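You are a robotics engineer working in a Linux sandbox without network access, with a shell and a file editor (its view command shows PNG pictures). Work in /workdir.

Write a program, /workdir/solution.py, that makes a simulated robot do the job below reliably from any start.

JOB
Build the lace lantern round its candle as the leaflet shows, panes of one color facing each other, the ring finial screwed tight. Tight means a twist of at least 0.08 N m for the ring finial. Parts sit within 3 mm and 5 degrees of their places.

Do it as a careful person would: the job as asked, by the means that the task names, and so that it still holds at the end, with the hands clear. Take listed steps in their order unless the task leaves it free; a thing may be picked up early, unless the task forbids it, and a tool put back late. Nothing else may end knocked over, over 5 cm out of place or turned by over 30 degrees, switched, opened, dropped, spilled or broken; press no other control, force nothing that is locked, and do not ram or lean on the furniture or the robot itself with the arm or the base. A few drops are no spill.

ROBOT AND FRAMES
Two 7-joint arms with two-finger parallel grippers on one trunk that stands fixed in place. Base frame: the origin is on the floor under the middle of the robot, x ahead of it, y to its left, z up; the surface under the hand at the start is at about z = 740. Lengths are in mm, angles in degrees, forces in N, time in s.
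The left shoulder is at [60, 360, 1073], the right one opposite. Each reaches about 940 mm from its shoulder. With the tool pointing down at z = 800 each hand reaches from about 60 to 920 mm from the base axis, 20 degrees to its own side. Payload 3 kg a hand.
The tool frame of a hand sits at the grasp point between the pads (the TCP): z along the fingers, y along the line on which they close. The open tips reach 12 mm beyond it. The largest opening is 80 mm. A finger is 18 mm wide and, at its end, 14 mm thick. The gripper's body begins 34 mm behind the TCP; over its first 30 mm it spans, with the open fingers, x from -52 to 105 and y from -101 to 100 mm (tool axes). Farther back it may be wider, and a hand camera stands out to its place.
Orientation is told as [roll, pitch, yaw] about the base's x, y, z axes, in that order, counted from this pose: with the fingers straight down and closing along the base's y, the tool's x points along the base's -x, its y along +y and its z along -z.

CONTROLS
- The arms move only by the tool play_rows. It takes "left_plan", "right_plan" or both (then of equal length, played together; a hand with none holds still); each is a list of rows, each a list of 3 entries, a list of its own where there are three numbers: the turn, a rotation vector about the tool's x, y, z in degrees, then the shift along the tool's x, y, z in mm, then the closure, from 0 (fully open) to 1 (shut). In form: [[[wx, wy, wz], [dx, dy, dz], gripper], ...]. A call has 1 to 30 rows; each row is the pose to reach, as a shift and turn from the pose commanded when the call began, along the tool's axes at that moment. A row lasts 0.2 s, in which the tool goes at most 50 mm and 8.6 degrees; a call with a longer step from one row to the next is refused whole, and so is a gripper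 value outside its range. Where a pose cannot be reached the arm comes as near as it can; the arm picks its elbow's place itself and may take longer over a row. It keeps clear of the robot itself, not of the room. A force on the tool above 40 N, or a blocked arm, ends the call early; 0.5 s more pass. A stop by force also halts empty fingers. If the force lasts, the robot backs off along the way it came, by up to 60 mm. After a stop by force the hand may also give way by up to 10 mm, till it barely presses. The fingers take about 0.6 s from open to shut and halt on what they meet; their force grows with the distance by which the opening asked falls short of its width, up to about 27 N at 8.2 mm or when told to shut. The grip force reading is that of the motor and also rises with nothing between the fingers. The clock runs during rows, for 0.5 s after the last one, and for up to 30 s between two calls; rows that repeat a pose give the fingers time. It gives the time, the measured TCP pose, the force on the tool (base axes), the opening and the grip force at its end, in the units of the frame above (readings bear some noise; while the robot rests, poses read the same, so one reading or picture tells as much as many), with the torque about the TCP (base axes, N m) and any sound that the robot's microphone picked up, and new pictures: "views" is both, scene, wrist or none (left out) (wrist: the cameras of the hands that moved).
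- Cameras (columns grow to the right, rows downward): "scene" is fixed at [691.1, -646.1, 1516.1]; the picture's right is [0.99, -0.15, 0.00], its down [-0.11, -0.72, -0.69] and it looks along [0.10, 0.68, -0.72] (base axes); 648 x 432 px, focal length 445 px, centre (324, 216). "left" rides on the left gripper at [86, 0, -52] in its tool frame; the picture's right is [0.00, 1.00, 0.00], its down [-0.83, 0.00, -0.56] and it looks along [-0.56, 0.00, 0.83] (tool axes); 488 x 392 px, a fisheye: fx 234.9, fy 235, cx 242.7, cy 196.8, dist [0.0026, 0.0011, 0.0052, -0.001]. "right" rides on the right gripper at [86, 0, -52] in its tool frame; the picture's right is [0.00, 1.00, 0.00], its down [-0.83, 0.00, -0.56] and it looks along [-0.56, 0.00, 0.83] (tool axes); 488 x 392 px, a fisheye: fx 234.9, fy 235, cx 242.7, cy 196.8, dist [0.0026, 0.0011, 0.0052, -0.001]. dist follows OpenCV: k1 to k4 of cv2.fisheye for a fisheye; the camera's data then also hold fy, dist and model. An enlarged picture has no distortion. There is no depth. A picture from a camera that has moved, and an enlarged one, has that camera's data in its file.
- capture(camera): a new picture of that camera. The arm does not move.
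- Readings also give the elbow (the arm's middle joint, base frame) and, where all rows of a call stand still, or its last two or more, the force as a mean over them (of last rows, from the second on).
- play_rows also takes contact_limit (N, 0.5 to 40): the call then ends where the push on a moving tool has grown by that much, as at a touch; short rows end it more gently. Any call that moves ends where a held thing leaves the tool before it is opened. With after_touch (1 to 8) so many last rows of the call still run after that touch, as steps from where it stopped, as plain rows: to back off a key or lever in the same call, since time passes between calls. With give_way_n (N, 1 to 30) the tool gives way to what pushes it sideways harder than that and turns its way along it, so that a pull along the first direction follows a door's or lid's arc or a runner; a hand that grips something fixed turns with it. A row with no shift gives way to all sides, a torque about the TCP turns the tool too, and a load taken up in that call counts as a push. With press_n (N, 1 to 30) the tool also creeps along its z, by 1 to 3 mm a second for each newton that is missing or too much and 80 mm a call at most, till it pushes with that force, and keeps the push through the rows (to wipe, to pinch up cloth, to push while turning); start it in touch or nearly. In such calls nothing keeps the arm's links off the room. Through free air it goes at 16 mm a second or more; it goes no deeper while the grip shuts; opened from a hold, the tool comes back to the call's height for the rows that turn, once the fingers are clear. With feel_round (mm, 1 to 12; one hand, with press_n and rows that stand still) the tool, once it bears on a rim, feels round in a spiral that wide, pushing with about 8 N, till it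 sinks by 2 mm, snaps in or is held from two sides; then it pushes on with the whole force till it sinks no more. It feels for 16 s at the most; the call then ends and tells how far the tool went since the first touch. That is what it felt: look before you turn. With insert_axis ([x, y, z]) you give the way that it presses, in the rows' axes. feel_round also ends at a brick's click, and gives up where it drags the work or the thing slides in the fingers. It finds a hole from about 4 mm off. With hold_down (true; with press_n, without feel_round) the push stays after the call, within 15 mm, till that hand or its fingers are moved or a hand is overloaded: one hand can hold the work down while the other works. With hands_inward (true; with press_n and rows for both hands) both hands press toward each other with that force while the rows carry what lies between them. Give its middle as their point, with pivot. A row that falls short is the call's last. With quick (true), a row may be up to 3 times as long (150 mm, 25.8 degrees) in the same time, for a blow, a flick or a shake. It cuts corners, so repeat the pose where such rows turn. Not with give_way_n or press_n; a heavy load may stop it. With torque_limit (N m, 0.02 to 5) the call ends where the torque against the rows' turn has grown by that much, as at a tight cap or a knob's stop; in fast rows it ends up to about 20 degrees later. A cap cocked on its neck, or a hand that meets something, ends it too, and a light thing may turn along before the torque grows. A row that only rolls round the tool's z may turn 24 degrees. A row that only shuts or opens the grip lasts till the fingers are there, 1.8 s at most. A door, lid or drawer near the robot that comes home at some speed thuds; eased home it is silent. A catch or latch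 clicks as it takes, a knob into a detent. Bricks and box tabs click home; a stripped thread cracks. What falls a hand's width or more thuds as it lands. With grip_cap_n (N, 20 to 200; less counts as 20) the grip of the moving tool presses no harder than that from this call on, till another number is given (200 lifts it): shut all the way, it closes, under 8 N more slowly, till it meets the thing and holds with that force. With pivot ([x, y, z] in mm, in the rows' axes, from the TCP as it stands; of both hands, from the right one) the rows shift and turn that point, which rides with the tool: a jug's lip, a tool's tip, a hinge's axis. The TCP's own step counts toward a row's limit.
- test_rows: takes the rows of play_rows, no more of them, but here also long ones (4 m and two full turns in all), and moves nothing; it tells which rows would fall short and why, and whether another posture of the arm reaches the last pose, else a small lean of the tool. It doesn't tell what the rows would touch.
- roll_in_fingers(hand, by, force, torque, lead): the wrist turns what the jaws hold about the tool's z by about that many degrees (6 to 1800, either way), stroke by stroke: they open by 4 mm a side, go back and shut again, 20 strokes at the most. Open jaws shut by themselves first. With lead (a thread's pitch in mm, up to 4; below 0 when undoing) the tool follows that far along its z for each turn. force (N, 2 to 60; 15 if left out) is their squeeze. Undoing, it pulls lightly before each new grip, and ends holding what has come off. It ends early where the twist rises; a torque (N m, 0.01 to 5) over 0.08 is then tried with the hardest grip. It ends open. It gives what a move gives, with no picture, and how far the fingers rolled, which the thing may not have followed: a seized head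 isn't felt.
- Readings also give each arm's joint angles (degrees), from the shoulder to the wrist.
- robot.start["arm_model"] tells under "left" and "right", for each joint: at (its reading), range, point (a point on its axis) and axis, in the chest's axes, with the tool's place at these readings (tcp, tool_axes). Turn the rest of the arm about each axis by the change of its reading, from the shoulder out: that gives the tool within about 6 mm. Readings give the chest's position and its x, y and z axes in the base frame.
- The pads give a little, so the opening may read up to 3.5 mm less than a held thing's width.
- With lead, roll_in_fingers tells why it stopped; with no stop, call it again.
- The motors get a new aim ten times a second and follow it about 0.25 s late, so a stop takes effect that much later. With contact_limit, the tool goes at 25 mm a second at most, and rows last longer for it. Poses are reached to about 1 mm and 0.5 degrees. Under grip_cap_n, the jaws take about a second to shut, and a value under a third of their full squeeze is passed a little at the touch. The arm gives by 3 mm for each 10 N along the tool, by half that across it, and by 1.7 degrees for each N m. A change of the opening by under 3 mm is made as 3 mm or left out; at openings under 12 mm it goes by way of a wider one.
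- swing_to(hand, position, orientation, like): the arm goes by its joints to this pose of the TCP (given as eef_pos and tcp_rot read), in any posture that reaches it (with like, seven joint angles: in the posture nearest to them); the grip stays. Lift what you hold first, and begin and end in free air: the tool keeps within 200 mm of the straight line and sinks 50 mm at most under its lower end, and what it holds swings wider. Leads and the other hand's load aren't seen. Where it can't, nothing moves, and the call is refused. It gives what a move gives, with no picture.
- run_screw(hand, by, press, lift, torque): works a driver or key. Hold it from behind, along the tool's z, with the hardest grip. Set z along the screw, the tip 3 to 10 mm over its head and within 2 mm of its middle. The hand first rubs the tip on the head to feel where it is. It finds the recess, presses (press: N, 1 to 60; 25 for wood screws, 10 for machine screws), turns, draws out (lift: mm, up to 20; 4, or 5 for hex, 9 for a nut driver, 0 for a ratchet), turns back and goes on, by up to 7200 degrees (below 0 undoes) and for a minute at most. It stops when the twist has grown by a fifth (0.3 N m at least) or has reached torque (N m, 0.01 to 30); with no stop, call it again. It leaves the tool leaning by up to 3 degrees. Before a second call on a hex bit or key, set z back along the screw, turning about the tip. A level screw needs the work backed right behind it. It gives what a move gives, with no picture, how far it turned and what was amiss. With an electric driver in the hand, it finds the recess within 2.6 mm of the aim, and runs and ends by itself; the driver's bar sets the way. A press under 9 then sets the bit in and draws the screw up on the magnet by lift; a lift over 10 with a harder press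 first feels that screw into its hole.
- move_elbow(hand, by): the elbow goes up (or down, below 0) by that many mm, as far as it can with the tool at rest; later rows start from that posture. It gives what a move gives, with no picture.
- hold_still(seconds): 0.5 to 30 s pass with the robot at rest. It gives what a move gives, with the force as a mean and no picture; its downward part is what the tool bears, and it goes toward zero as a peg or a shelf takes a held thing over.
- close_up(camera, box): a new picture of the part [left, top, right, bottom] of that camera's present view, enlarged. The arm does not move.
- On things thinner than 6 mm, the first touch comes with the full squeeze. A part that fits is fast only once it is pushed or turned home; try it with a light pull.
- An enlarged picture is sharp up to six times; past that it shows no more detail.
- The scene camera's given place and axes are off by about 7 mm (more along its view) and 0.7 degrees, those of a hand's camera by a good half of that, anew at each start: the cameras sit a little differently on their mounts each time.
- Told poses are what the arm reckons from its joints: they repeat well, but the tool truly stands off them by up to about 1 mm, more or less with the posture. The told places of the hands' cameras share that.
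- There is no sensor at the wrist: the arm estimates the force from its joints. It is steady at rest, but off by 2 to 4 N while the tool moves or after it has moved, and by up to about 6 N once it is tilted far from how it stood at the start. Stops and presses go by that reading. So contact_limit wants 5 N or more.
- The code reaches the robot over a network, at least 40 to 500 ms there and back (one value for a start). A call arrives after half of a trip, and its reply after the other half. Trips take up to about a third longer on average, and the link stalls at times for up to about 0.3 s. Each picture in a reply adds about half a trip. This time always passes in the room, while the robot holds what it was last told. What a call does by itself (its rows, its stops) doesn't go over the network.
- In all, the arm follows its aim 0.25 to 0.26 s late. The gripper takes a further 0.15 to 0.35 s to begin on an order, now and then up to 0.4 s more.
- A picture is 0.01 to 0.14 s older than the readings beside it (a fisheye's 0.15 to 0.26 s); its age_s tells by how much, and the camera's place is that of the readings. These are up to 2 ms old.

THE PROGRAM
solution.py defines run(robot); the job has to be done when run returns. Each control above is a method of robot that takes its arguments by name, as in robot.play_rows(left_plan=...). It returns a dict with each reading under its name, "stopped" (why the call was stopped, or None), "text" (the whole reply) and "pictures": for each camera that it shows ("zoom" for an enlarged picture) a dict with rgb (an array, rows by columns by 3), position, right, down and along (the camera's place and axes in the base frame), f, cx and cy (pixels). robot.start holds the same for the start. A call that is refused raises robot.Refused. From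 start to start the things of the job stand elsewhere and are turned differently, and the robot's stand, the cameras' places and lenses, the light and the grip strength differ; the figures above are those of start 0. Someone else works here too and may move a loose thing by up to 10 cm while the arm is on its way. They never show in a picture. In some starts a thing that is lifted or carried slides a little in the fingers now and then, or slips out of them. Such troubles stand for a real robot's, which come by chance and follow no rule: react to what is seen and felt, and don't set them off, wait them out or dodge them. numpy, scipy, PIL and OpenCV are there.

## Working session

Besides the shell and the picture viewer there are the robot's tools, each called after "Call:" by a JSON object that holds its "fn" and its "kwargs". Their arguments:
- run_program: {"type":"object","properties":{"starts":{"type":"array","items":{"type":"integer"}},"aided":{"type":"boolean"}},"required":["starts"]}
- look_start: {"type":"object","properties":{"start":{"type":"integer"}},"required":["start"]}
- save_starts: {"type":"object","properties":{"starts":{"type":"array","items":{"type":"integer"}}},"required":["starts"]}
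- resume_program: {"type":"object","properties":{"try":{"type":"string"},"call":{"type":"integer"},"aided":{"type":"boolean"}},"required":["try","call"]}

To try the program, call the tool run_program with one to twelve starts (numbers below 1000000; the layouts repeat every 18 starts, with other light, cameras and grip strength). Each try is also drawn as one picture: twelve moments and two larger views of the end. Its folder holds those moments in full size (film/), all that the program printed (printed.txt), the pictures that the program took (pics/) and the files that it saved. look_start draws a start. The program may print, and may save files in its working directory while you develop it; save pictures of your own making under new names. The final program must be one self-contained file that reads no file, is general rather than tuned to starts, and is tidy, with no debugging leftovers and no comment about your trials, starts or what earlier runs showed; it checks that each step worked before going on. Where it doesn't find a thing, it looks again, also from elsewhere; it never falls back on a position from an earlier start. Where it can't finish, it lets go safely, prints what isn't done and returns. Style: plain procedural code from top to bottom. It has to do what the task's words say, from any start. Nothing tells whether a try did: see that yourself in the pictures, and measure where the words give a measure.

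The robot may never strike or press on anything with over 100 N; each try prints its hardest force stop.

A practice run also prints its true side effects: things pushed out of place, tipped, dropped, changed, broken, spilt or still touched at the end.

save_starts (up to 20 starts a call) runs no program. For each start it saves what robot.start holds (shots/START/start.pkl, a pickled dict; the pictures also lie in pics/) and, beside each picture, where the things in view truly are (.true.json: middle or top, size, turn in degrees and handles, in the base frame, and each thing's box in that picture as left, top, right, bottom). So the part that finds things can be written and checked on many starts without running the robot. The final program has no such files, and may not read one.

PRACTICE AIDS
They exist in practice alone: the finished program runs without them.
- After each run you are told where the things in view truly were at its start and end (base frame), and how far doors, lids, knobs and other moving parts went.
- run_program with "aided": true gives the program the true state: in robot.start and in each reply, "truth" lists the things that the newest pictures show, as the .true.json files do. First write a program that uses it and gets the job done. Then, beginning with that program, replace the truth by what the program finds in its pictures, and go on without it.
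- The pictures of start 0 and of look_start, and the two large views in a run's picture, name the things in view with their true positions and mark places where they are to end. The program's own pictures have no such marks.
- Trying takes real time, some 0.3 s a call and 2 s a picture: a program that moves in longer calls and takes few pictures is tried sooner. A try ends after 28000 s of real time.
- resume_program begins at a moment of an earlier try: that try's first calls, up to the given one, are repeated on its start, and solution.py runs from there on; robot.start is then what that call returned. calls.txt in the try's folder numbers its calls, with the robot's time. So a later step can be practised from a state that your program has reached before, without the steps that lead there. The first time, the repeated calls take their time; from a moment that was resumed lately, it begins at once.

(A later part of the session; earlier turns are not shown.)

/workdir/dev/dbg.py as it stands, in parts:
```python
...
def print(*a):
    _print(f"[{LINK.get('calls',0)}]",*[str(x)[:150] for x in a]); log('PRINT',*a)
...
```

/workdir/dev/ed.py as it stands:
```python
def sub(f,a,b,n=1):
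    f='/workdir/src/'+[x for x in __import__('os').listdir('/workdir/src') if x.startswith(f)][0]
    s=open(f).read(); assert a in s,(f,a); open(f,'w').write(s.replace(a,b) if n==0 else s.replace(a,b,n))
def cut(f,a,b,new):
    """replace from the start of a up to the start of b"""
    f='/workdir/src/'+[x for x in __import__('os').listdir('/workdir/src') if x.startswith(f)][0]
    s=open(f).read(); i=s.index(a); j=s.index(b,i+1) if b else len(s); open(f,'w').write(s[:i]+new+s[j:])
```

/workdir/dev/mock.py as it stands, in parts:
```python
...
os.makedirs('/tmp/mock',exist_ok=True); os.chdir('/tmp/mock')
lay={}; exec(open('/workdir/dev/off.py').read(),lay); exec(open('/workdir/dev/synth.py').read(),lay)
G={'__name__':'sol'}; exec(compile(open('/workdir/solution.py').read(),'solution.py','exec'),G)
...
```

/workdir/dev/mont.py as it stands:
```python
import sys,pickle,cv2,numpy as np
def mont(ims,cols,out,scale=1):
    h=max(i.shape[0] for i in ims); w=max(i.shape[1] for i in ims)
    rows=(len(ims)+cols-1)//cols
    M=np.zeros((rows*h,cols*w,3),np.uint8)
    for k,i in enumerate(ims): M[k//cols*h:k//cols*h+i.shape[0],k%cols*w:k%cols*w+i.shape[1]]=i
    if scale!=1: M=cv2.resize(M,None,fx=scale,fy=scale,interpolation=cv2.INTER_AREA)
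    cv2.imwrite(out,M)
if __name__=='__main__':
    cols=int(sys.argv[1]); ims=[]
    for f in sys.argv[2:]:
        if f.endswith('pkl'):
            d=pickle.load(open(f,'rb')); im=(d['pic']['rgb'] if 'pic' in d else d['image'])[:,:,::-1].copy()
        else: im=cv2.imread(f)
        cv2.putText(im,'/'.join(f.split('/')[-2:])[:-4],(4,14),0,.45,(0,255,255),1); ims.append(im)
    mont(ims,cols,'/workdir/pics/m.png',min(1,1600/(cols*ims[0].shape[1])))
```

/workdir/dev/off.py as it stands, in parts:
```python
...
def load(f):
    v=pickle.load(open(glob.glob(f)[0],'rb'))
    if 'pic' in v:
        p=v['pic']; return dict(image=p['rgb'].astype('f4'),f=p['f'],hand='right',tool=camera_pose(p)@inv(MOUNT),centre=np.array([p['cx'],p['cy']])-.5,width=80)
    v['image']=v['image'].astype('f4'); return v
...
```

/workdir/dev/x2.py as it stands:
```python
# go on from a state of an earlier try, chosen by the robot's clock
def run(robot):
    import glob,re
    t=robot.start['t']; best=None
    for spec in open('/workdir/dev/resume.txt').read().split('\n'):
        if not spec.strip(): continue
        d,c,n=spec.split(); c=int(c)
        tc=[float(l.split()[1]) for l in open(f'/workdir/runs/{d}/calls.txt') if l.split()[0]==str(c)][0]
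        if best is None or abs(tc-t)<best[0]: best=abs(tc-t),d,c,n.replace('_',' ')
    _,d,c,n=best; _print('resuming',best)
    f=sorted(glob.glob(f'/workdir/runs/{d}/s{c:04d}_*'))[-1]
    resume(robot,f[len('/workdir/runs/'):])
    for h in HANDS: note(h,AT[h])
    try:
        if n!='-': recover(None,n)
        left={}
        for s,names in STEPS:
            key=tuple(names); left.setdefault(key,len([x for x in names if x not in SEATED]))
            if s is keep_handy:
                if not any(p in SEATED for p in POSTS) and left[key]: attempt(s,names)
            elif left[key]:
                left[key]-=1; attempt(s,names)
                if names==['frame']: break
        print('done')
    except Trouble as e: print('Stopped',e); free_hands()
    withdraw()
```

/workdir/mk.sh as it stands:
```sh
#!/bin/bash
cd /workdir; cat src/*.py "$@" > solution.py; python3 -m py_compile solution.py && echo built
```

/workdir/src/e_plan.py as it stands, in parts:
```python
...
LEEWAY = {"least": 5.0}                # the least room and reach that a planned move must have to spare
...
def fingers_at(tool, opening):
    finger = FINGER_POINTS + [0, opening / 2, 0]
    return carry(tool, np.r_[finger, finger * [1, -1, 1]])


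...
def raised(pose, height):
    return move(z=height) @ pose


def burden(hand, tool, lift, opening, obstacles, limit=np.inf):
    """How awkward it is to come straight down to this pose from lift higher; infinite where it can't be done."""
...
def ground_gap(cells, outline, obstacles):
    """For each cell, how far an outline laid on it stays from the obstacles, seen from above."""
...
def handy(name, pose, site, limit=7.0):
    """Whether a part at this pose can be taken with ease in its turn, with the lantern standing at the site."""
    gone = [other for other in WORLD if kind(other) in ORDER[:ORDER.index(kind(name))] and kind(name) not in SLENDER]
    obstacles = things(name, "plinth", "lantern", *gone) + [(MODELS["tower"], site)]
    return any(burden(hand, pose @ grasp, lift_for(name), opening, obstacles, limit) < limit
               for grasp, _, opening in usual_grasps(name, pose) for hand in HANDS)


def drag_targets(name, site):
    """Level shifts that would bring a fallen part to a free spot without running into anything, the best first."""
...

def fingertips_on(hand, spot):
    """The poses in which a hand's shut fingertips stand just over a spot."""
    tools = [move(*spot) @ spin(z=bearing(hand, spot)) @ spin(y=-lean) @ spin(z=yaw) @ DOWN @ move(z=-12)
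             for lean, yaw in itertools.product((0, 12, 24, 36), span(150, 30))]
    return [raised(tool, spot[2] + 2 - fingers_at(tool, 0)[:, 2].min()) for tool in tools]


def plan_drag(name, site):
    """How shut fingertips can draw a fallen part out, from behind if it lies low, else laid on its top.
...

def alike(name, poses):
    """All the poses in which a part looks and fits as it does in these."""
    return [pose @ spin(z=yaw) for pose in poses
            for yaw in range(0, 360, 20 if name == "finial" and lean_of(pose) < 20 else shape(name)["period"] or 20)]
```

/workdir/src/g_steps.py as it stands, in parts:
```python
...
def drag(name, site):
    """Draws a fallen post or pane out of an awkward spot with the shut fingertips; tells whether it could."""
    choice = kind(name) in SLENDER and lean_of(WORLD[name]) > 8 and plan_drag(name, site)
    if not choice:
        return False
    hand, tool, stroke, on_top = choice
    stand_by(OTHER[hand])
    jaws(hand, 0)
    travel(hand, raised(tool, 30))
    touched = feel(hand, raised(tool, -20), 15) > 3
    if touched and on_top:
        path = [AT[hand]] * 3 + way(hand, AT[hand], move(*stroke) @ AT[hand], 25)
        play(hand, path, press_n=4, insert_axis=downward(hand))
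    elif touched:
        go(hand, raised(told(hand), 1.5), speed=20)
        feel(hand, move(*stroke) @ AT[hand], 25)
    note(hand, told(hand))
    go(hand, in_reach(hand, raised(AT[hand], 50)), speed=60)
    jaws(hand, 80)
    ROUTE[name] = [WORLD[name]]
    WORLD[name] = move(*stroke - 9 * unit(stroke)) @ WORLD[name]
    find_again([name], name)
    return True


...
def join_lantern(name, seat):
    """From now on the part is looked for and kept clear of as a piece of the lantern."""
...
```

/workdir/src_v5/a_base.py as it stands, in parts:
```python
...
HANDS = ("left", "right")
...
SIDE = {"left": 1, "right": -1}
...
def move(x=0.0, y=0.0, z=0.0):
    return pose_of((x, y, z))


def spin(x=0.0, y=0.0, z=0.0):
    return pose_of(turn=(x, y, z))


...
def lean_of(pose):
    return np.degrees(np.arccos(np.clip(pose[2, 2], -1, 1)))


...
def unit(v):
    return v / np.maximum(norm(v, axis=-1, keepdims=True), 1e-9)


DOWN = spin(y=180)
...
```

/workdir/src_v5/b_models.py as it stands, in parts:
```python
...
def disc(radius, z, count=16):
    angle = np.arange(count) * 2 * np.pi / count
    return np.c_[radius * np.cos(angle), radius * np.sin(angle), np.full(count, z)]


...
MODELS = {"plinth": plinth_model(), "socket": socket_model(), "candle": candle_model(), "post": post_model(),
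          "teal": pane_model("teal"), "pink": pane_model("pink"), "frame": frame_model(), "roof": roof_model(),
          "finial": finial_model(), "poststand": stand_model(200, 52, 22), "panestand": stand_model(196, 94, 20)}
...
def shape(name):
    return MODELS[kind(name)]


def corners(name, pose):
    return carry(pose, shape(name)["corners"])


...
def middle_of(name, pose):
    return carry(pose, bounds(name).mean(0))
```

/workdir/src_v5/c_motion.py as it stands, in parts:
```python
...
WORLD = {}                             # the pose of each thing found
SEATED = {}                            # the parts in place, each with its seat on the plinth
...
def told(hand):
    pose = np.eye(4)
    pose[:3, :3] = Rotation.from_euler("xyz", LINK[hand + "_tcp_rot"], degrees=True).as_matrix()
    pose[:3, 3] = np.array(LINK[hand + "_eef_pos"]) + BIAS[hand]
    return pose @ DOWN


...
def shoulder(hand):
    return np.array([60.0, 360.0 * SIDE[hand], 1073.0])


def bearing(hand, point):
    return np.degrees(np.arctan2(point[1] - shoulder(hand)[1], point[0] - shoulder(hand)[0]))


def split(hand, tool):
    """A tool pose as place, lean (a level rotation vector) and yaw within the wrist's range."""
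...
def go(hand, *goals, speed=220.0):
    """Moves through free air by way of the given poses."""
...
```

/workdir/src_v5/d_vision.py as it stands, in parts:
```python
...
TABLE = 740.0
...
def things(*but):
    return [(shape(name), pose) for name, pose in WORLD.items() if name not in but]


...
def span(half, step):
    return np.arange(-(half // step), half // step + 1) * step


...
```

```bash
cd /workdir; cat dev/off.py | head -30; cat > /tmp/pd.py <<'E'
exec(open('/workdir/dev/off.py').read())
import glob
for spec in open('resume.txt').read().split('\n'):
    if not spec.strip(): continue
    d,c,n=spec.split(); n=n.replace('_',' ')
    st=pickle.load(open(sorted(glob.glob(f'/workdir/runs/{d}/s{int(c):04d}_*'))[-1],'rb'))
    for k in ('WORLD','HELD','SEATED','EYE','TINT','MAT','OPENING','BIAS'): globals()[k].clear(); globals()[k].update(st[k])
    if st['leaflet']: MODELS['leaflet']=st['leaflet']
    m=list(SEATED)[-1]; WORLD[m]=0; join_lantern(m,SEATED[m])
    for lw in (5.,1.):
        LEEWAY['least']=lw
        t=time.time(); r=plan_drag(n,WORLD['lantern'])
        print(d,n,middle_of(n,WORLD[n]).round(),round(lean_of(WORLD[n])),lw,r and (r[0],r[1][:3,3].round(),round(lean_of(r[1]@DOWN)),r[2].round(),r[3]),round(time.time()-t,1))
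E
dev/py /tmp/pd.py
```

```text
import sys,pickle,glob,time
sys.path.insert(0,'/workdir/dev')
for _f in sorted(glob.glob('/workdir/src/*.py')): exec(compile(open(_f).read(),_f,'exec'))
from mont import mont
np.set_printoptions(precision=2,suppress=True,linewidth=200)
EYE.update(left=MOUNT,right=MOUNT)
def load(f):
    v=pickle.load(open(glob.glob(f)[0],'rb'))
    if 'pic' in v:
        p=v['pic']; return dict(image=p['rgb'].astype('f4'),f=p['f'],hand='right',tool=camera_pose(p)@inv(MOUNT),centre=np.array([p['cx'],p['cy']])-.5,width=80)
    v['image']=v['image'].astype('f4'); return v
def draw(v,items,k=1.5,text=None):
    im=cv2.resize(v['image'][:,:,::-1].astype('uint8'),None,fx=k,fy=k,interpolation=cv2.INTER_CUBIC)
    for solid,pose,others in items:
        r=sightings(v,solid,pose,others,.6)
        e=(r[:,:3]*r[:,3:6]).sum(1)-r[:,6]
        for u,ok in zip(project(v,r[:,:3]),(r[:,8]>0)&(abs(e)<2.5*r[:,7])):
            cv2.circle(im,tuple((((u+.5)*k-.5)*16).astype(int)),14,(0,255,0) if ok else (0,0,255),-1,cv2.LINE_AA,4)
    if text: cv2.putText(im,text,(4,14),0,.5,(0,255,255),1)
    return im
def tpose(t): return move(t['centre'][0],t['centre'][1],t['foot_top_z'][0])@spin(z=t['yaw'])
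def show(p): return np.r_[p[:3,3],turn_of(p)]
def replay(views):
    global photo
    L=list(views)
    def photo(hand,*a,**k):
        v=L.pop(0); AT[hand]=v['tool']; return v
def restore(st):
    for k in ('WORLD','HELD','SEATED','EYE','TINT','MAT','OPENING','BIAS'): globals()[k].clear(); globals()[k].update(st[k])
    GRIPPED.update(st.get('GRIPPED',{})); ROUTE.update(st.get('ROUTE',{}))
038_start85 teal 1 [802. -14. 743.] 90 5.0 ('right', array([819., -90., 756.]), 12, array([-15.,  57.,   0.]), False) 6.5
038_start85 teal 1 [802. -14. 743.] 90 1.0 ('right', array([797., -96., 758.]), 24, array([ 0., 59.,  0.]), False) 4.7
038_start78 pink 0 [ 902. -353.  762.] 91 5.0 None 11.8
038_start78 pink 0 [ 902. -353.  762.] 91 1.0 None 9.9
038_start80 teal 1 [ 739. -222.  786.] 104 5.0 ('right', array([ 740., -244.,  848.]), 0, array([-48.,  13.,   0.]), True) 0.3
038_start80 teal 1 [ 739. -222.  786.] 104 1.0 ('right', array([ 740., -244.,  848.]), 0, array([-48.,  13.,   0.]), True) 0.3
038_start89 teal 1 [ 773. -278.  812.] 18 5.0 ('right', array([ 757., -281.,  878.]), 0, array([50.,  0.,  0.]), True) 0.4
038_start89 teal 1 [ 773. -278.  812.] 18 1.0 ('right', array([ 757., -281.,  878.]), 0, array([50.,  0.,  0.]), True) 0.4
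038_start75 pink 0 [ 842. -368.  806.] 33 5.0 ('right', array([ 819., -385.,  867.]), 0, array([35., 35.,  0.]), True) 0.3
038_start75 pink 0 [ 842. -368.  806.] 33 1.0 ('right', array([ 819., -385.,  867.]), 0, array([35., 35.,  0.]), True) 0.3
038_start77 pink 0 [ 821. -138.  738.] 89 5.0 ('right', array([ 821., -202.,  754.]), 0, array([ 0., 59.,  0.]), False) 2.3
038_start77 pink 0 [ 821. -138.  738.] 89 1.0 ('right', array([ 821., -202.,  754.]), 0, array([ 0., 59.,  0.]), False) 2.0
```

```bash
cd /workdir; ./mk.sh dev/dbg.py; python3 dev/mock.py 0 2>&1 | tail -3 | cut -c1-300; ./mk.sh dev/dbg.py dev/x2.py
```

```text
built
== layout 0
[365] The lantern is built and its finial is tight.
367 calls 12 s
built
```

Call:
{"fn": "resume_program", "kwargs": {"try": "038_start85", "call": 459, "aided": true}}

```text
start 85: the program ran to its end; ended at 1902 s after 408 calls; force stops 0; side effects: none; picture: runs/043_start85/film.png
truly, at the start (base frame, mm): lantern plinth middle [742.0, 91.0, 750.0], turned -103.0 degrees; candle socket middle [886.0, -106.0, 755.0], turned 14.0 degrees; votive candle middle [568.0, 38.0, 764.0], turned -126.0 degrees; grooved post middle [722.0, 376.0, 814.0], turned -77.0 degrees; grooved post middle [672.0, 364.0, 814.0], turned -77.0 degrees; grooved post middle [621.0, 352.0, 814.0], turned -77.0 degrees; grooved post middle [571.0, 339.0, 814.0], turned -77.0 degrees; pink lace pane middle [751.0, -220.0, 799.0], turned -92.0 degrees; teal lace pane middle [699.0, -219.0, 799.0], turned -92.0 degrees; teal lace pane middle [803.0, -222.0, 799.0], turned -92.0 degrees; pink lace pane middle [855.0, -223.0, 799.0], turned -92.0 degrees; crown frame middle [603.0, 210.0, 749.0], turned -74.0 degrees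; lantern roof middle [654.0, -88.0, 770.0], turned -88.0 degrees; ring finial middle [831.0, -34.0, 747.0], turned 100.0 degrees; post stand middle [647.0, 358.0, 751.0], turned 13.0 degrees; pane stand middle [779.0, -221.0, 750.0], turned -2.0 degrees
truly, at the end (base frame, mm): lantern plinth middle [665.0, 53.0, 750.0], turned 6.0 degrees; candle socket middle [664.0, 52.0, 761.0], turned 173.0 degrees; votive candle middle [665.0, 52.0, 774.0], turned 159.0 degrees; grooved post middle [618.0, 90.0, 814.0], turned -174.0 degrees; grooved post middle [711.0, 16.0, 814.0], turned -174.0 degrees; grooved post middle [702.0, 99.0, 814.0], turned -174.0 degrees; grooved post middle [628.0, 6.0, 814.0], turned -174.0 degrees; pink lace pane middle [623.0, 48.0, 814.0], turned 97.0 degrees; teal lace pane middle [659.0, 94.0, 814.0], turned 7.0 degrees; teal lace pane middle [798.0, 30.0, 742.0], turned 13.0 degrees; pink lace pane middle [706.0, 57.0, 814.0], turned 96.0 degrees; crown frame middle [603.0, 210.0, 749.0], turned -74.0 degrees; lantern roof middle [781.0, 180.0, 770.0], turned -59.0 degrees; ring finial middle [638.0, -99.0, 747.0], turned -143.0 degrees; post stand middle [647.0, 358.0, 751.0], turned 13.0 degrees; leaf pair middle [702.0, -550.0, 745.0], turned -84.0 degrees
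resuming (0.0, '038_start85', 459, 'teal 1')
  hunted teal 1 err [-0.4  0.6  0.6] yaw 5.1 tilt 90.1/90
  hunted teal 1 err [0.4 1.2 0.4] yaw 42.7 tilt 89.7/90
  dragged teal 1 err [0.4 1.2 0.4] yaw 42.7 tilt 89.7/90
  hunted teal 1 err [0.3 0.4 1.5] yaw 12.9 tilt 89.6/90
  dragged teal 1 err [0.3 0.4 1.5] yaw 12.9 tilt 89.6/90
[112] Setback with the teal 1: no hand gets at the teal 1.
[122] Setback with the teal 1: no hand gets at the teal 1.
  hunted teal 1 err [-0.8 -0.1  1.1] yaw -33.3 tilt 89.4/90
[148] Setback with the teal 1: no hand gets at the teal 1.
  hunted teal 1 err [-0.7  0.2  2.5] yaw -1.6 tilt 89.9/90
  hunted teal 1 err [0.3 1.1 0.4] yaw -2.5 tilt 90.0/90
  dragged teal 1 err [0.3 1.1 0.4] yaw -2.5 tilt 90.0/90
  hunted teal 1 err [-0.6  0.7  0.6] yaw -10.4 tilt 89.9/90
  dragged teal 1 err [-0.6  0.7  0.6] yaw -10.4 tilt 89.9/90
[238] Setback with the teal 1: no hand gets at the teal 1.
  hunted teal 1 err [-0.6  0.5  0.3] yaw -0.0 tilt 90.0/90
[265] Setback with the teal 1: no hand gets at the teal 1.
  hunted teal 1 err [0.2 0.8 0.1] yaw -19.4 tilt 90.0/90
[292] Setback with the teal 1: no hand gets at the teal 1.
  hunted teal 1 err [0.2 0.7 0.3] yaw -40.7 tilt 90.2/90
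[320] Setback with the teal 1: no hand gets at the teal 1.
  hunted teal 1 err [-0.3  0.5  0.4] yaw 7.5 tilt 90.1/90
[347] Setback with the teal 1: no hand gets at the teal 1.
  hunted teal 1 err [-0.2  0.8  2.2] yaw -0.7 tilt 90.0/90
[374] Setback with the teal 1: no hand gets at the teal 1.
  hunted teal 1 err [-0.4  0.9  2.4] yaw -3.9 tilt 89.8/90
[402] Setback with the teal 1: no hand gets at the teal 1.
[402] Stopped no way on with the teal 1
```

```bash
cd /workdir; grep -nE "drag|hunted|feel left|STOP|park|Setback" runs/043_start85/log.txt | head -40 | cut -c1-160; ls runs/043_start85/s0*
```

```text
32:[30 851s]   hunted teal 1 [815.8 -67.1 742.6 -80.   62.2  80.8] err [-0.4  0.6  0.6] yaw 5.1 tilt 90.1/90
40:[37 866s]   feel left 1.0 F [-1.8, -1.5, 0.1]
51:[47 884s]   feel left 0.9 F [-2.3, -1.3, 0.5]
52:[48 890s]   feel left 0.3 F [-2.2, -1.4, 0.5]
58:[51 892s] == park teal 1
59:[51 892s] == drag teal 1 ('right', array([ 776.5, -100.3,  756.2, -139.1,   97.5,  -10.3]), 12, array([15.27, 56.99,  0.  ]))
61:[54 933s]   STOP play_rows stopped in row 13 (right hand): the force on the tool changed by as much as was asked; the commanded pose now lies on the row's li
62:[54 933s]   feel left 19.5 F [0.2, -0.3, 0.5]
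63:[56 937s]   STOP play_rows stopped in row 13 (right hand): the force on the tool changed by as much as was asked; the commanded pose now lies on the row's li
64:[56 937s]   feel left 10.0 F [-2.3, -0.6, 2.5]
87:[81 984s]   hunted teal 1 [820.7 -54.4 742.2 -80.   61.5  80.7] err [0.4 1.2 0.4] yaw 42.7 tilt 89.7/90
88:[81 984s] ===== dragged real 278
89:[81 984s] == park teal 1
90:[81 984s] == drag teal 1 ('right', array([ 824.3,  -78. ,  756.7, -161.5,   58.4,  -13.8]), 12, array([-15.27,  56.99,   0.  ]))
92:[84 1026s]   STOP play_rows stopped in row 14 (right hand): the force on the tool changed by as much as was asked; the commanded pose now lies on the row's l
93:[84 1026s]   feel left 19.6 F [-1.5, -1.2, 1.2]
94:[86 1029s]   STOP play_rows stopped in row 12 (right hand): the force on the tool changed by as much as was asked; the commanded pose now lies on the row's l
95:[86 1029s]   feel left 13.5 F [-2.2, 0.0, 1.7]
118:[112 1075s]   hunted teal 1 [816.8 -38.2 743.1 -56.5 -76.7 -59.2] err [0.3 0.4 1.5] yaw 12.9 tilt 89.6/90
119:[112 1075s] ===== dragged real 428
120:[112 1075s] == park teal 1
121:[112 1075s] == drag teal 1 None
124:[112 1075s] PRINT Setback with the teal 1: no hand gets at the teal 1.
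140:[122 1111s] == park teal 1
141:[122 1111s] == drag teal 1 None
144:[122 1111s] PRINT Setback with the teal 1: no hand gets at the teal 1.
174:[148 1179s]   hunted teal 1 [815.7 -38.7 742.6 -58.  -74.8 -57.4] err [-0.8 -0.1  1.1] yaw -33.3 tilt 89.4/90
176:[148 1179s] == park teal 1
177:[148 1179s] == drag teal 1 None
180:[148 1179s] PRINT Setback with the teal 1: no hand gets at the teal 1.
210:[176 1250s]   hunted teal 1 [815.8 -38.4 744.4 -59.9 -73.4 -55. ] err [-0.7  0.2  2.5] yaw -1.6 tilt 89.9/90
212:[176 1250s] == park teal 1
213:[176 1250s] == drag teal 1 ('right', array([ 784.9,  -24.6,  765.2, -142.9,   91.3,   -9.6]), 12, array([-23.29, -86.93,   0.  ]))
215:[180 1296s]   STOP play_rows stopped in row 15 (right hand): the force on the tool changed by as much as was asked; the commanded pose now lies on the row's
216:[180 1296s]   feel left 14.5 F [-1.3, -1.1, 1.1]
244:[208 1350s]   hunted teal 1 [811.7 -61.4 742.4 -80.2  61.8  80.9] err [0.3 1.1 0.4] yaw -2.5 tilt 90.0/90
245:[208 1350s] ===== dragged real 988
246:[208 1350s] == park teal 1
247:[208 1350s] == drag teal 1 ('right', array([ 774.5,  -93.9,  753.5, -147.8,  102.7,    0. ]), 0, array([15.27, 56.99,  0.  ]))
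249:[211 1390s]   STOP play_rows stopped in row 14 (right hand): the force on the tool changed by as much as was asked; the commanded pose now lies on the row's
runs/043_start85/s0001_mishap.pkl
runs/043_start85/s0030_recovered.pkl
runs/043_start85/s0030_teal1.pkl
runs/043_start85/s0051_teal1.pkl
runs/043_start85/s0081_dragged.pkl
runs/043_start85/s0112_dragged.pkl
runs/043_start85/s0112_mishap.pkl
runs/043_start85/s0122_mishap.pkl
runs/043_start85/s0122_recovered.pkl
runs/043_start85/s0148_mishap.pkl
runs/043_start85/s0148_recovered.pkl
runs/043_start85/s0176_recovered.pkl
runs/043_start85/s0208_dragged.pkl
runs/043_start85/s0238_dragged.pkl
runs/043_start85/s0238_mishap.pkl
runs/043_start85/s0265_mishap.pkl
runs/043_start85/s0265_recovered.pkl
runs/043_start85/s0292_mishap.pkl
runs/043_start85/s0292_recovered.pkl
runs/043_start85/s0320_mishap.pkl
runs/043_start85/s0320_recovered.pkl
runs/043_start85/s0347_mishap.pkl
runs/043_start85/s0347_recovered.pkl
runs/043_start85/s0374_mishap.pkl
runs/043_start85/s0374_recovered.pkl
runs/043_start85/s0402_recovered.pkl
runs/043_start85/s0406_end.pkl
```

View /workdir/runs/043_start85/film.png

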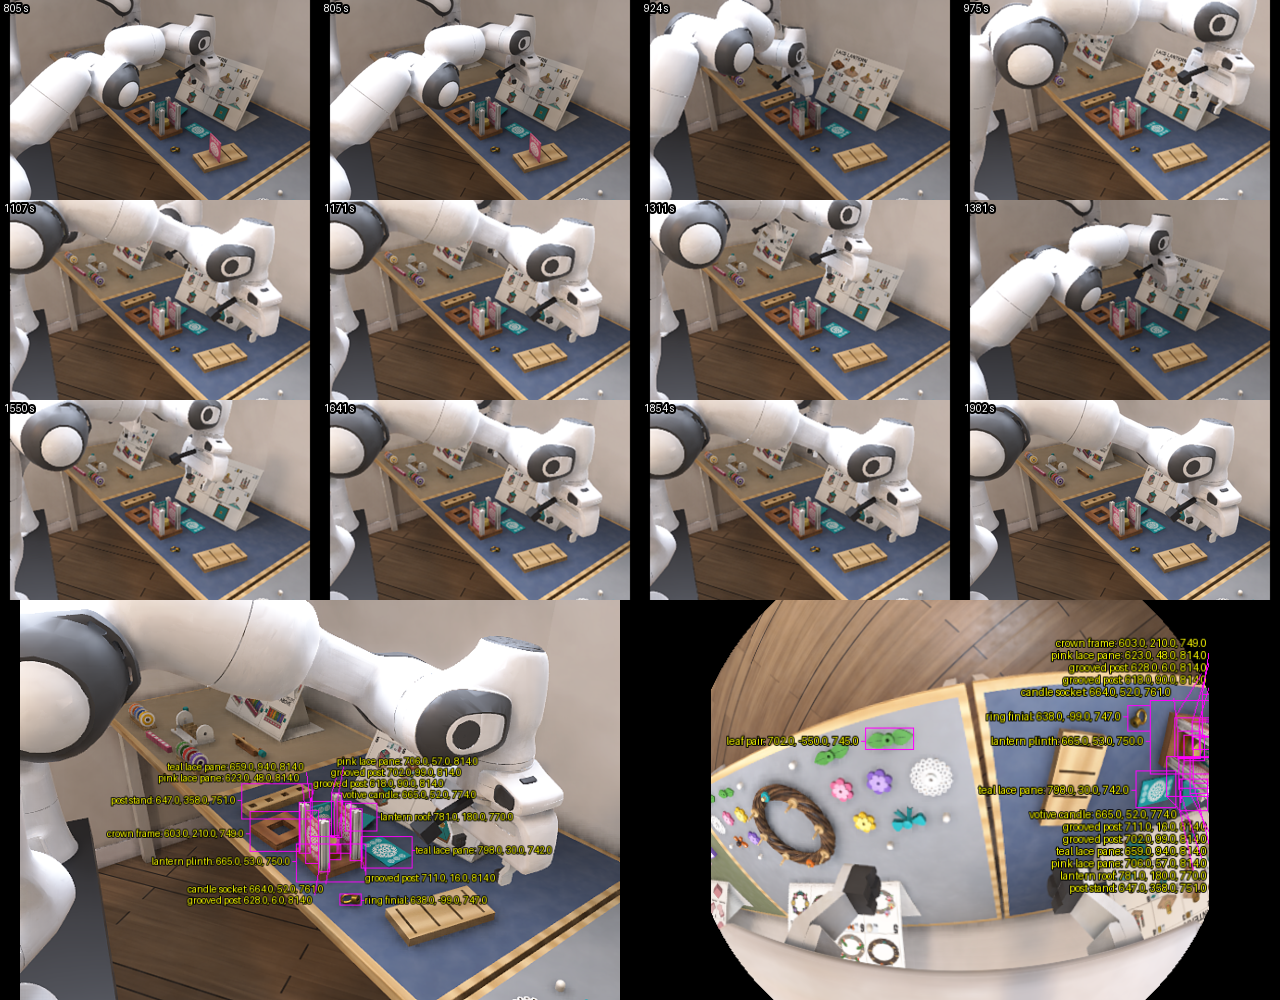

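```bash
cd /workdir; cat > /tmp/e2.py <<'E'
exec(open('/workdir/dev/ed.py').read())
cut('e','def fingertips_on','def alike','''def fingertips_on(hand, spot, leans):
    """The poses in which a hand's shut fingertips stand just over a spot, leaning away from the shoulder."""
    tools = [move(*spot) @ spin(z=bearing(hand, spot)) @ spin(y=-lean) @ spin(z=yaw) @ DOWN @ move(z=-12)
             for lean, yaw in itertools.product(leans, span(150, 30))]
    return [raised(tool, spot[2] + 2 - fingers_at(tool, 0)[:, 2].min()) for tool in tools]


def strokes(name, hand, shift):
    """The ways to draw a fallen part along, from behind or laid on its top: tool pose, stroke and whether on top."""
    points, leans = corners(name, WORLD[name]), (0, 12, 24, 36)
    if points[:, 2].max() < TABLE + 30:
        cells = np.r_[points.mean(0)[:2], TABLE] - np.arange(20, 130, 2)[:, None] * unit(shift)
        spot = cells[ground_gap(cells, disc(21, 0), [(shape(name), WORLD[name])]) > 0][0]
        inward = unit(shift) @ unit(shoulder(hand) - spot) > 0.5
        for tool in fingertips_on(hand, spot, leans if inward else [0]):
            yield tool, shift + 9 * unit(shift), False
    top = np.average(points, axis=0, weights=np.exp(points[:, 2] / 20))
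    for spot in (top, *(0.4 * top + 0.6 * points[np.argsort(points[:, 2])[-4:]])):
        for tool in fingertips_on(hand, np.r_[spot[:2], points[:, 2].max()], leans):
            yield tool, shift + 20 * unit(shift), True


def plan_drag(name, site):
    """How shut fingertips can draw a fallen part out: hand, tool pose, stroke and whether on top; or None."""
    obstacles, hands = things(name), sorted(HANDS, key=lambda hand: -SIDE[hand] * WORLD[name][1, 3])
    for shift, hand in itertools.product(drag_targets(name, site)[:15], hands):
        for tool, stroke, on_top in strokes(name, hand, shift):
            if all(burden(hand, move(*stroke * s) @ tool, 50, 0, obstacles, 12) < 12 for s in (1, 0, 0.5, 0.25, 0.75)):
                return hand, tool, stroke, on_top
    return None


''')
sub('g','go(hand, raised(told(hand), 1.5), speed=20)','go(hand, raised(told(hand), 1), speed=20)')
sub('g','move(*stroke - 9 * unit(stroke)) @ WORLD[name]','move(*0.7 * stroke) @ WORLD[name]')
E
python3 /tmp/e2.py; cat >> /tmp/pd.py <<'E'
    print('   ',[(s[:2].round().tolist(),handy(n,move(*s)@WORLD[n],WORLD['lantern'])) for s in drag_targets(n,WORLD['lantern'])[:8]])
E
dev/py /tmp/pd.py; grep -n "== drag" runs/039*/log.txt runs/040*/log.txt | cut -c1-200
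```

```text
038_start85 teal 1 [802. -14. 743.] 90 5.0 ('right', array([829., -41., 761.]), 12, array([-18., -68.,   0.]), True) 2.2
038_start85 teal 1 [802. -14. 743.] 90 1.0 ('right', array([829., -41., 761.]), 12, array([-18., -68.,   0.]), True) 2.1
    [([-13.0, -48.0], False), ([-23.0, -87.0], False), ([-0.0, -90.0], False), ([-0.0, -50.0], False), ([13.0, -48.0], False), ([-45.0, -78.0], False), ([25.0, -43.0], False), ([0.0, 50.0], False)]
038_start78 pink 0 [ 902. -353.  762.] 91 5.0 None 6.5
038_start78 pink 0 [ 902. -353.  762.] 91 1.0 None 6.6
    [([23.0, 87.0], False), ([-23.0, 87.0], False), ([113.0, 65.0], False), ([126.0, 34.0], False), ([34.0, 126.0], False), ([87.0, 23.0], False), ([45.0, 78.0], False), ([92.0, 92.0], False)]
038_start80 teal 1 [ 739. -222.  786.] 104 5.0 ('right', array([ 740., -244.,  848.]), 0, array([-68.,  18.,   0.]), True) 0.2
038_start80 teal 1 [ 739. -222.  786.] 104 1.0 ('right', array([ 740., -244.,  848.]), 0, array([-68.,  18.,   0.]), True) 0.2
    [([-48.0, 13.0], False), ([-50.0, 0.0], False), ([43.0, 25.0], False), ([48.0, 13.0], False)]
038_start89 teal 1 [ 773. -278.  812.] 18 5.0 ('right', array([ 757., -281.,  878.]), 0, array([70.,  0.,  0.]), True) 0.3
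038_start89 teal 1 [ 773. -278.  812.] 18 1.0 ('right', array([ 757., -281.,  878.]), 0, array([70.,  0.,  0.]), True) 0.3
    [([50.0, 0.0], True), ([43.0, 25.0], True), ([48.0, 13.0], True)]
038_start75 pink 0 [ 842. -368.  806.] 33 5.0 ('right', array([ 817., -384.,  869.]), 12, array([49., 49.,  0.]), True) 0.2
038_start75 pink 0 [ 842. -368.  806.] 33 1.0 ('right', array([ 817., -384.,  869.]), 12, array([49., 49.,  0.]), True) 0.2
    [([35.0, 35.0], True), ([43.0, 25.0], True), ([25.0, 43.0], True), ([48.0, 13.0], True)]
038_start77 pink 0 [ 821. -138.  738.] 89 5.0 ('right', array([ 821., -202.,  754.]), 0, array([ 0., 59.,  0.]), False) 2.0
038_start77 pink 0 [ 821. -138.  738.] 89 1.0 ('right', array([ 839., -171.,  758.]), 12, array([-61.,  35.,   0.]), True) 2.2
    [([-43.0, 25.0], False), ([0.0, 50.0], False), ([13.0, 48.0], False), ([25.0, 43.0], False), ([43.0, -25.0], False), ([-13.0, 48.0], False), ([35.0, 35.0], False), ([48.0, -13.0], False)]
runs/039_start85/log.txt:59:[51 892s] == drag teal 1 ('right', array([ 786.6,  -52.9,  761.1, -141.5,   93.8,   -9.9]), 12, array([-12.94, -48.3 ,   0.  ]))
runs/039_start85/log.txt:90:[81 981s] ===== dragged real 1150
runs/039_start85/log.txt:92:[81 981s] == drag teal 1 ('right', array([ 783.9,  -60.3,  762.4, -141.1,   94.3,   -9.9]), 12, array([-12.94, -48.3 ,   0.  ]))
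runs/039_start85/log.txt:123:[112 1071s] ===== dragged real 1273
runs/039_start85/log.txt:125:[112 1071s] == drag teal 1 ('right', array([ 789.7,  -46.5,  761.1, -141.7,   93.4,   -9.8]), 12, array([-35.36, -35.36,   0.  ]))
runs/039_start85/log.txt:154:[142 1160s] ===== dragged real 1387
runs/040_start89/log.txt:38:[31 533s] == drag teal 1 ('right', array([ 756.9, -280.5,  877.7,  119.9,  134.3,   -0. ]), 0, array([50.,  0.,  0.]))
runs/040_start89/log.txt:73:[63 620s] ===== dragged real 684
runs/040_start89/log.txt:75:[63 620s] == drag teal 1 ('right', array([ 875.3, -234.8,  780.2, -172.2,   32.3,  -17.4]), 12, array([-33.65, 125.57,   0.  ]))
runs/040_start89/log.txt:108:[96 716s] ===== dragged real 818
runs/040_start89/log.txt:110:[96 716s] == drag teal 1 ('right', array([ 869.4, -210.8,  785. ,  -90.9,  128.8,  -14. ]), 24, array([-23.29,  86.93,   0.  ]))
runs/040_start89/log.txt:143:[127 807s] ===== dragged real 969
runs/040_start89/log.txt:145:[127 807s] == drag teal 1 ('right', array([ 868.2, -204.7,  795.3,  -91.4,  128.4,  -13.9]), 24, array([ 0., 50.,  0.]))
runs/040_start89/log.txt:177:[158 898s] ===== dragged real 1134
runs/040_start89/log.txt:222:[190 950s] == drag teal 1 ('right', array([ 832.6, -159.6,  757.1, -173. ,   23.5,  -17. ]), 12, array([-12.94,  48.3 ,   0.  ]))
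runs/040_start89/log.txt:263:[228 1051s] ===== dragged real 1422
runs/040_start89/log.txt:266:[228 1051s] == drag teal 1 ('right', array([ 828.1, -133.5,  761.8, -159.7,   63.8,  -14.2]), 12, array([12.94, 48.3 ,  0.  ]))
runs/040_start89/log.txt:306:[265 1155s] ===== dragged real 1592
runs/040_start89/log.txt:308:[265 1155s] == drag teal 1 ('right', array([ 810.9, -149.7,  761.8, -159.3,   64.9,  -14.3]), 12, array([12.94, 48.3 ,  0.  ]))
runs/040_start89/log.txt:340:[296 1248s] ===== dragged real 1732
runs/040_start89/log.txt:342:[296 1248s] == drag teal 1 ('right', array([ 822.1, -125. ,  761.2, -173.3,   19.5,  -16.8]), 12, array([-25. , -43.3,   0. ]))
runs/040_start89/log.txt:374:[329 1342s] ===== dragged real 1873
```

```bash
cd /workdir; python3 -c "import scipy; print(scipy.__version__); from scipy.spatial import QhullError"; ./mk.sh; awk 'length>120{print FILENAME":"FNR": "length}' src/*.py; python3 -m pyflakes solution.py 2>&1 | head; python3 - <<'E'
import re
s=open('/workdir/solution.py').read()
for n in re.findall(r'^def (\w+)',s,re.M)+re.findall(r'^([A-Z_]+) =',s,re.M):
    if len(re.findall(r'\b'+n+r'\b',s))<2: print('unused',n)
E
(time dev/py t4.py $(seq 0 17)) 2>&1 | cut -c1-220
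```

```text
1.16.1
built
src/g_steps.py:228: 121
src/g_steps.py:242: 121
python3.13: No module named pyflakes
unused run
0 [656. -52.] -84 PARK fi:r0/28 [ 812. -196.] pl:r0/59 so:r30/35 ca:l0/39 fr:l0/113 ro:r0/132 fi:r0/29 OK 5.8
1 [ 648. -100.] -72 PARK no pl:r0/64 so:r10/34 ca:l30/18 PARK no fr:l0/83 ro:r0/46 PARK fi:l12/41 [819. 145.] fi:l12/43 OK 12.0
2 [ 648. -100.] -78 PARK fi:r0/68 [ 782. -252.] pl:r0/61 so:r20/35 ca:l0/19 fr:l0/86 ro:r0/53 fi:r0/65 OK 5.5
3 [ 648. -116.] 12 PARK fi:r0/144 [568.  15.] pl:r0/67 so:r10/27 ca:l0/28 fr:l0/82 ro:r0/163 fi:l0/179 OK 6.1
4 [ 648. -100.] -78 PARK fi:r0/31 [ 818. -249.] pl:r0/62 so:r30/36 ca:l0/27 fr:l0/86 ro:r0/160 fi:r0/34 OK 6.3
5 [696.  12.] 12 PARK ro:r0/105 [ 700. -140.] PARK fi:r0/112 [ 643. -249.] pl:l0/42 PARK so:r27/6 [ 820. -140.] so:r0/10 ca:l0/65 fr:l0/63 ro:r0/67 fi:r0/199 OK 20.7
6 [648. -28.] 18 PARK fi:l0/6 [817. 130.] pl:r0/36 so:r10/27 ca:l0/74 fr:l0/75 ro:r0/128 fi:l12/16 OK 8.8
7 [656. -76.] -78 PARK fi:l0/131 [556. 179.] pl:r0/75 so:r10/35 ca:l0/20 fr:l0/40 ro:r0/143 fi:l0/263 OK 6.9
8 [704.  12.] -48 PARK fi:l0/157 [549.  56.] pl:r0/41 so:r10/50 ca:l0/51 fr:l0/60 ro:r0/60 fi:l0/216 OK 9.0
9 [ 648. -100.] -78 PARK fi:r0/42 [ 803. -219.] pl:r0/78 so:r10/8 ca:l10/24 fr:l0/86 ro:r0/160 fi:r12/42 OK 5.4
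10 [688. -20.] -72 PARK fi:r0/112 [ 641. -278.] pl:r0/25 so:r20/30 ca:l10/39 fr:l0/45 ro:r0/89 fi:r0/198 OK 6.6
11 [ 648. -100.] -72 PARK fi:r0/59 [ 788. -218.] pl:r0/59 so:r30/39 PARK ca:l45/9 [860. 300.] ca:l10/33 fr:l0/83 ro:r0/160 fi:r12/45 OK 12.2
12 [656.  76.] 96 PARK fi:l0/52 [788. 198.] pl:l0/97 so:r30/26 ca:l0/39 fr:l0/133 ro:r10/84 fi:l12/44 OK 6.6
13 [664.  44.] 180 PARK fi:r12/9 [ 797. -101.] pl:l0/70 PARK no TIGHT PARK no NONE socket 42.7
14 [632. -44.] 90 PARK fr:l0/34 [840. 180.] pl:r0/53 so:r30/5 ca:l0/103 fr:l0/34 ro:r0/150 fi:r12/27 OK 4.9
15 [672. -20.] 0 PARK fi:l0/126 [704. 171.] pl:l0/69 so:r0/39 ca:l10/42 fr:l0/115 ro:r0/103 fi:l0/123 OK 8.6
16 [664. -36.] -90 PARK fi:l0/32 [738. 152.] pl:l0/62 so:r10/32 ca:l0/81 fr:l0/119 ro:r0/118 fi:l0/32 OK 9.1
17 [696.   4.] -96 PARK fi:l12/83 [751. 177.] pl:l0/59 so:r30/40 ca:l0/74 fr:l0/107 ro:r0/71 fi:l0/81 OK 11.5

real	3m9.836s
user	3m4.368s
sys	0m6.239s
```

```bash
cd /workdir; diff <(sed -n '/^def unblock/,/^def drag\|^# -----/p' src_v4/g_steps.py) <(sed -n '/^def unblock/,/^def drag/p' src/g_steps.py); diff src_v4/e_plan.py src/e_plan.py | grep -v '^---' | head -60; grep -E "== park|took|Setback" runs/038_start85/log.txt | head -12; cat dev/synth.py | head -40
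```

```text
3,9c3,10
<     grasps = usual_grasps(name) + other_grasps(name)
<     for other in sorted(set(MOVABLE) & set(WORLD) - {name}, key=lambda other: gap(WORLD[other], WORLD[name])[0])[:3]:
<         pose = WORLD.pop(other)
<         choice = plan(name, None, grasps)
<         WORLD[other] = pose
<         if choice and park(other, site, [(HAND, WORLD[name] @ choice[1])]):
<             return True
---
>     others = sorted(set(MOVABLE) & set(WORLD) - {name}, key=lambda other: gap(WORLD[other], WORLD[name])[0])[:3]
>     for grasps, other in itertools.product((usual_grasps(name), other_grasps(name)), others):
>         if not plan(name, None, grasps):
>             pose = WORLD.pop(other)
>             choice = plan(name, None, grasps)
>             WORLD[other] = pose
>             if choice and park(other, site, [(HAND, WORLD[name] @ choice[1])]):
>                 return True
13c14
< # ---------------------------------------------------------------- putting parts in their seats
---
> def drag(name, site):
41a42,46
> def fingers_at(tool, opening):
>     finger = FINGER_POINTS + [0, opening / 2, 0]
>     return carry(tool, np.r_[finger, finger * [1, -1, 1]])
> 
> 
44,45c49
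<     finger = FINGER_POINTS + [0, opening / 2, 0]
<     fingers, body = carry(tool, np.r_[finger, finger * [1, -1, 1]]), carry(tool, BODY_POINTS)
>     fingers, body = fingers_at(tool, opening), carry(tool, BODY_POINTS)
167c171
<     if lean_of(pose) > 25:
>     if lean_of(pose) > 12:
218,219c222,224
<         if cost + more < least and (goal is not None or not goals) and room(hand, pose @ grasp, size, obstacles) > 0:
<             best, least = (hand, grasp, size, opening, goal), cost + more
>         if cost + more < least and (goal is not None or not goals):
>             if clearance(fingers_at(pose @ grasp, size), things(name, "poststand", "panestand")) > 3:
>                 best, least = (hand, grasp, size, opening, goal), cost + more
293a299,351
> 
> 
> def drag_targets(name, site):
>     """Level shifts that would bring a fallen part to a free spot without running into anything, the best first."""
>     pose, obstacles, found = WORLD[name], things(name), []
>     body = carry(pose, skin(bounds(name).T, 8))
>     flat = move(*middle_of(name, pose)[:2], TABLE) @ spin(z=heading_of(pose)) @ lying(name)
>     steep = kind(name) != "post" and abs(pose[2, 0]) < 0.75
>     for heading, length in itertools.product(range(0, 360, 15), [50] if steep else (50, 90, 130, 180)):
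>         shift = spin(z=heading)[:3, 0] * length
>         target = move(*shift) @ flat
>         outline = corners(name, target)
>         if on_mat(outline).min() < 25 or steep and abs(unit(shift) @ unit(pose[:3, 0] * [1, 1, 0])) < 0.9:
>             continue
>         if all(clearance(body + shift * s, [thing]) > min(6, clearance(body, [thing]) - 1.5)
>                for thing in obstacles for s in np.linspace(0, 1, length // 12)[1:]):
>             free = ground_gap(np.zeros((1, 3)), outline, obstacles)[0]
>             stretch = min(norm((target[:3, 3] - shoulder(hand))[:2]) for hand in HANDS)
>             cost = length + max(stretch, 650) + 5 * max(0, 25 - free) + 300 * (not handy(name, target, site))
>             found.append((cost, shift))
>     return [shift for _, shift in sorted(found, key=lambda item: item[0])]
> 
> 
> def fingertips_on(hand, spot, leans):
>     """The poses in which a hand's shut fingertips stand just over a spot, leaning away from the shoulder."""
>     tools = [move(*spot) @ spin(z=bearing(hand, spot)) @ spin(y=-lean) @ spin(z=yaw) @ DOWN @ move(z=-12)
>              for lean, yaw in itertools.product(leans, span(150, 30))]
>     return [raised(tool, spot[2] + 2 - fingers_at(tool, 0)[:, 2].min()) for tool in tools]
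> 
> 
> def strokes(name, hand, shift):
>     """The ways to draw a fallen part along, from behind or laid on its top: tool pose, stroke and whether on top."""
>     points, leans = corners(name, WORLD[name]), (0, 12, 24, 36)
>     if points[:, 2].max() < TABLE + 30:
>         cells = np.r_[points.mean(0)[:2], TABLE] - np.arange(20, 130, 2)[:, None] * unit(shift)
>         spot = cells[ground_gap(cells, disc(21, 0), [(shape(name), WORLD[name])]) > 0][0]
>         inward = unit(shift) @ unit(shoulder(hand) - spot) > 0.5
>         for tool in fingertips_on(hand, spot, leans if inward else [0]):
>             yield tool, shift + 9 * unit(shift), False
>     top = np.average(points, axis=0, weights=np.exp(points[:, 2] / 20))
[27 51s] == park finial
[36 75s]   took finial right lean 12 spare 19
[54 115s]   took plinth left lean 0 spare 61
[61 127s] == park socket
[61 127s] == park finial
[61 127s] == park roof
[69 168s]   took roof left lean 0 spare 61
[72 173s] PRINT Setback with the socket: TEST DROP.
[93 183s] == park socket
[93 183s] == park finial
[93 183s] == park roof
[102 234s]   took roof left lean 0 spare 57
_L=pickle.load(open('/workdir/dev/layouts.pkl','rb'))
def _corner(M):
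    c=grid((400,-800),(1200,800),3); c=c[-(c[:,:2]@M['sides'][:,:2].T+M['sides'][:,2]).max(1)>0]
    return c[np.argmin(c[:,0]*.8+c[:,1]*1.2)]*[1,1,0]
_C=[_corner(M) for W,M,l in _L]
def world(s):
    WORLD.clear(); SEATED.clear()
    if s<18:
        W,M,leaf=_L[s]; WORLD.update(W); MAT.update(M); MODELS['leaflet']=leaf; return
    r=np.random.default_rng(s); b=r.integers(18); MAT.update(_L[b][1])
    k=r.integers(18); MODELS['leaflet']=_L[k][2]; WORLD['leaflet']=move(*_C[b]-_C[k])
    for n in ['poststand','panestand','plinth','frame','roof','socket','candle','finial']:
        for t in range(300):
            k=r.integers(18); p=move(*(_C[b]-_C[k]+np.r_[r.normal(0,6,2),0]))@_L[k][0][n]
            if 'stand' not in n: c=move(*middle_of(n,p)); p=c@spin(z=r.uniform(0,360))@inv(c)@p
            if on_mat(corners(n,p)).min()>-5 and ground_gap(np.zeros((1,3)),corners(n,p),things())[0]>(35 if n in('socket','candle','finial') else 12): break
        else: return world(s+100000)
        WORLD[n]=p
    for i,x in enumerate(SLOTS):
        WORLD[f'post {i}']=WORLD['poststand']@move(x,0,6); WORLD[f"{('teal','pink')[i%2]} {i//2}"]=WORLD['panestand']@move(x,0,5)@spin(y=r.choice([-3,3]))
```

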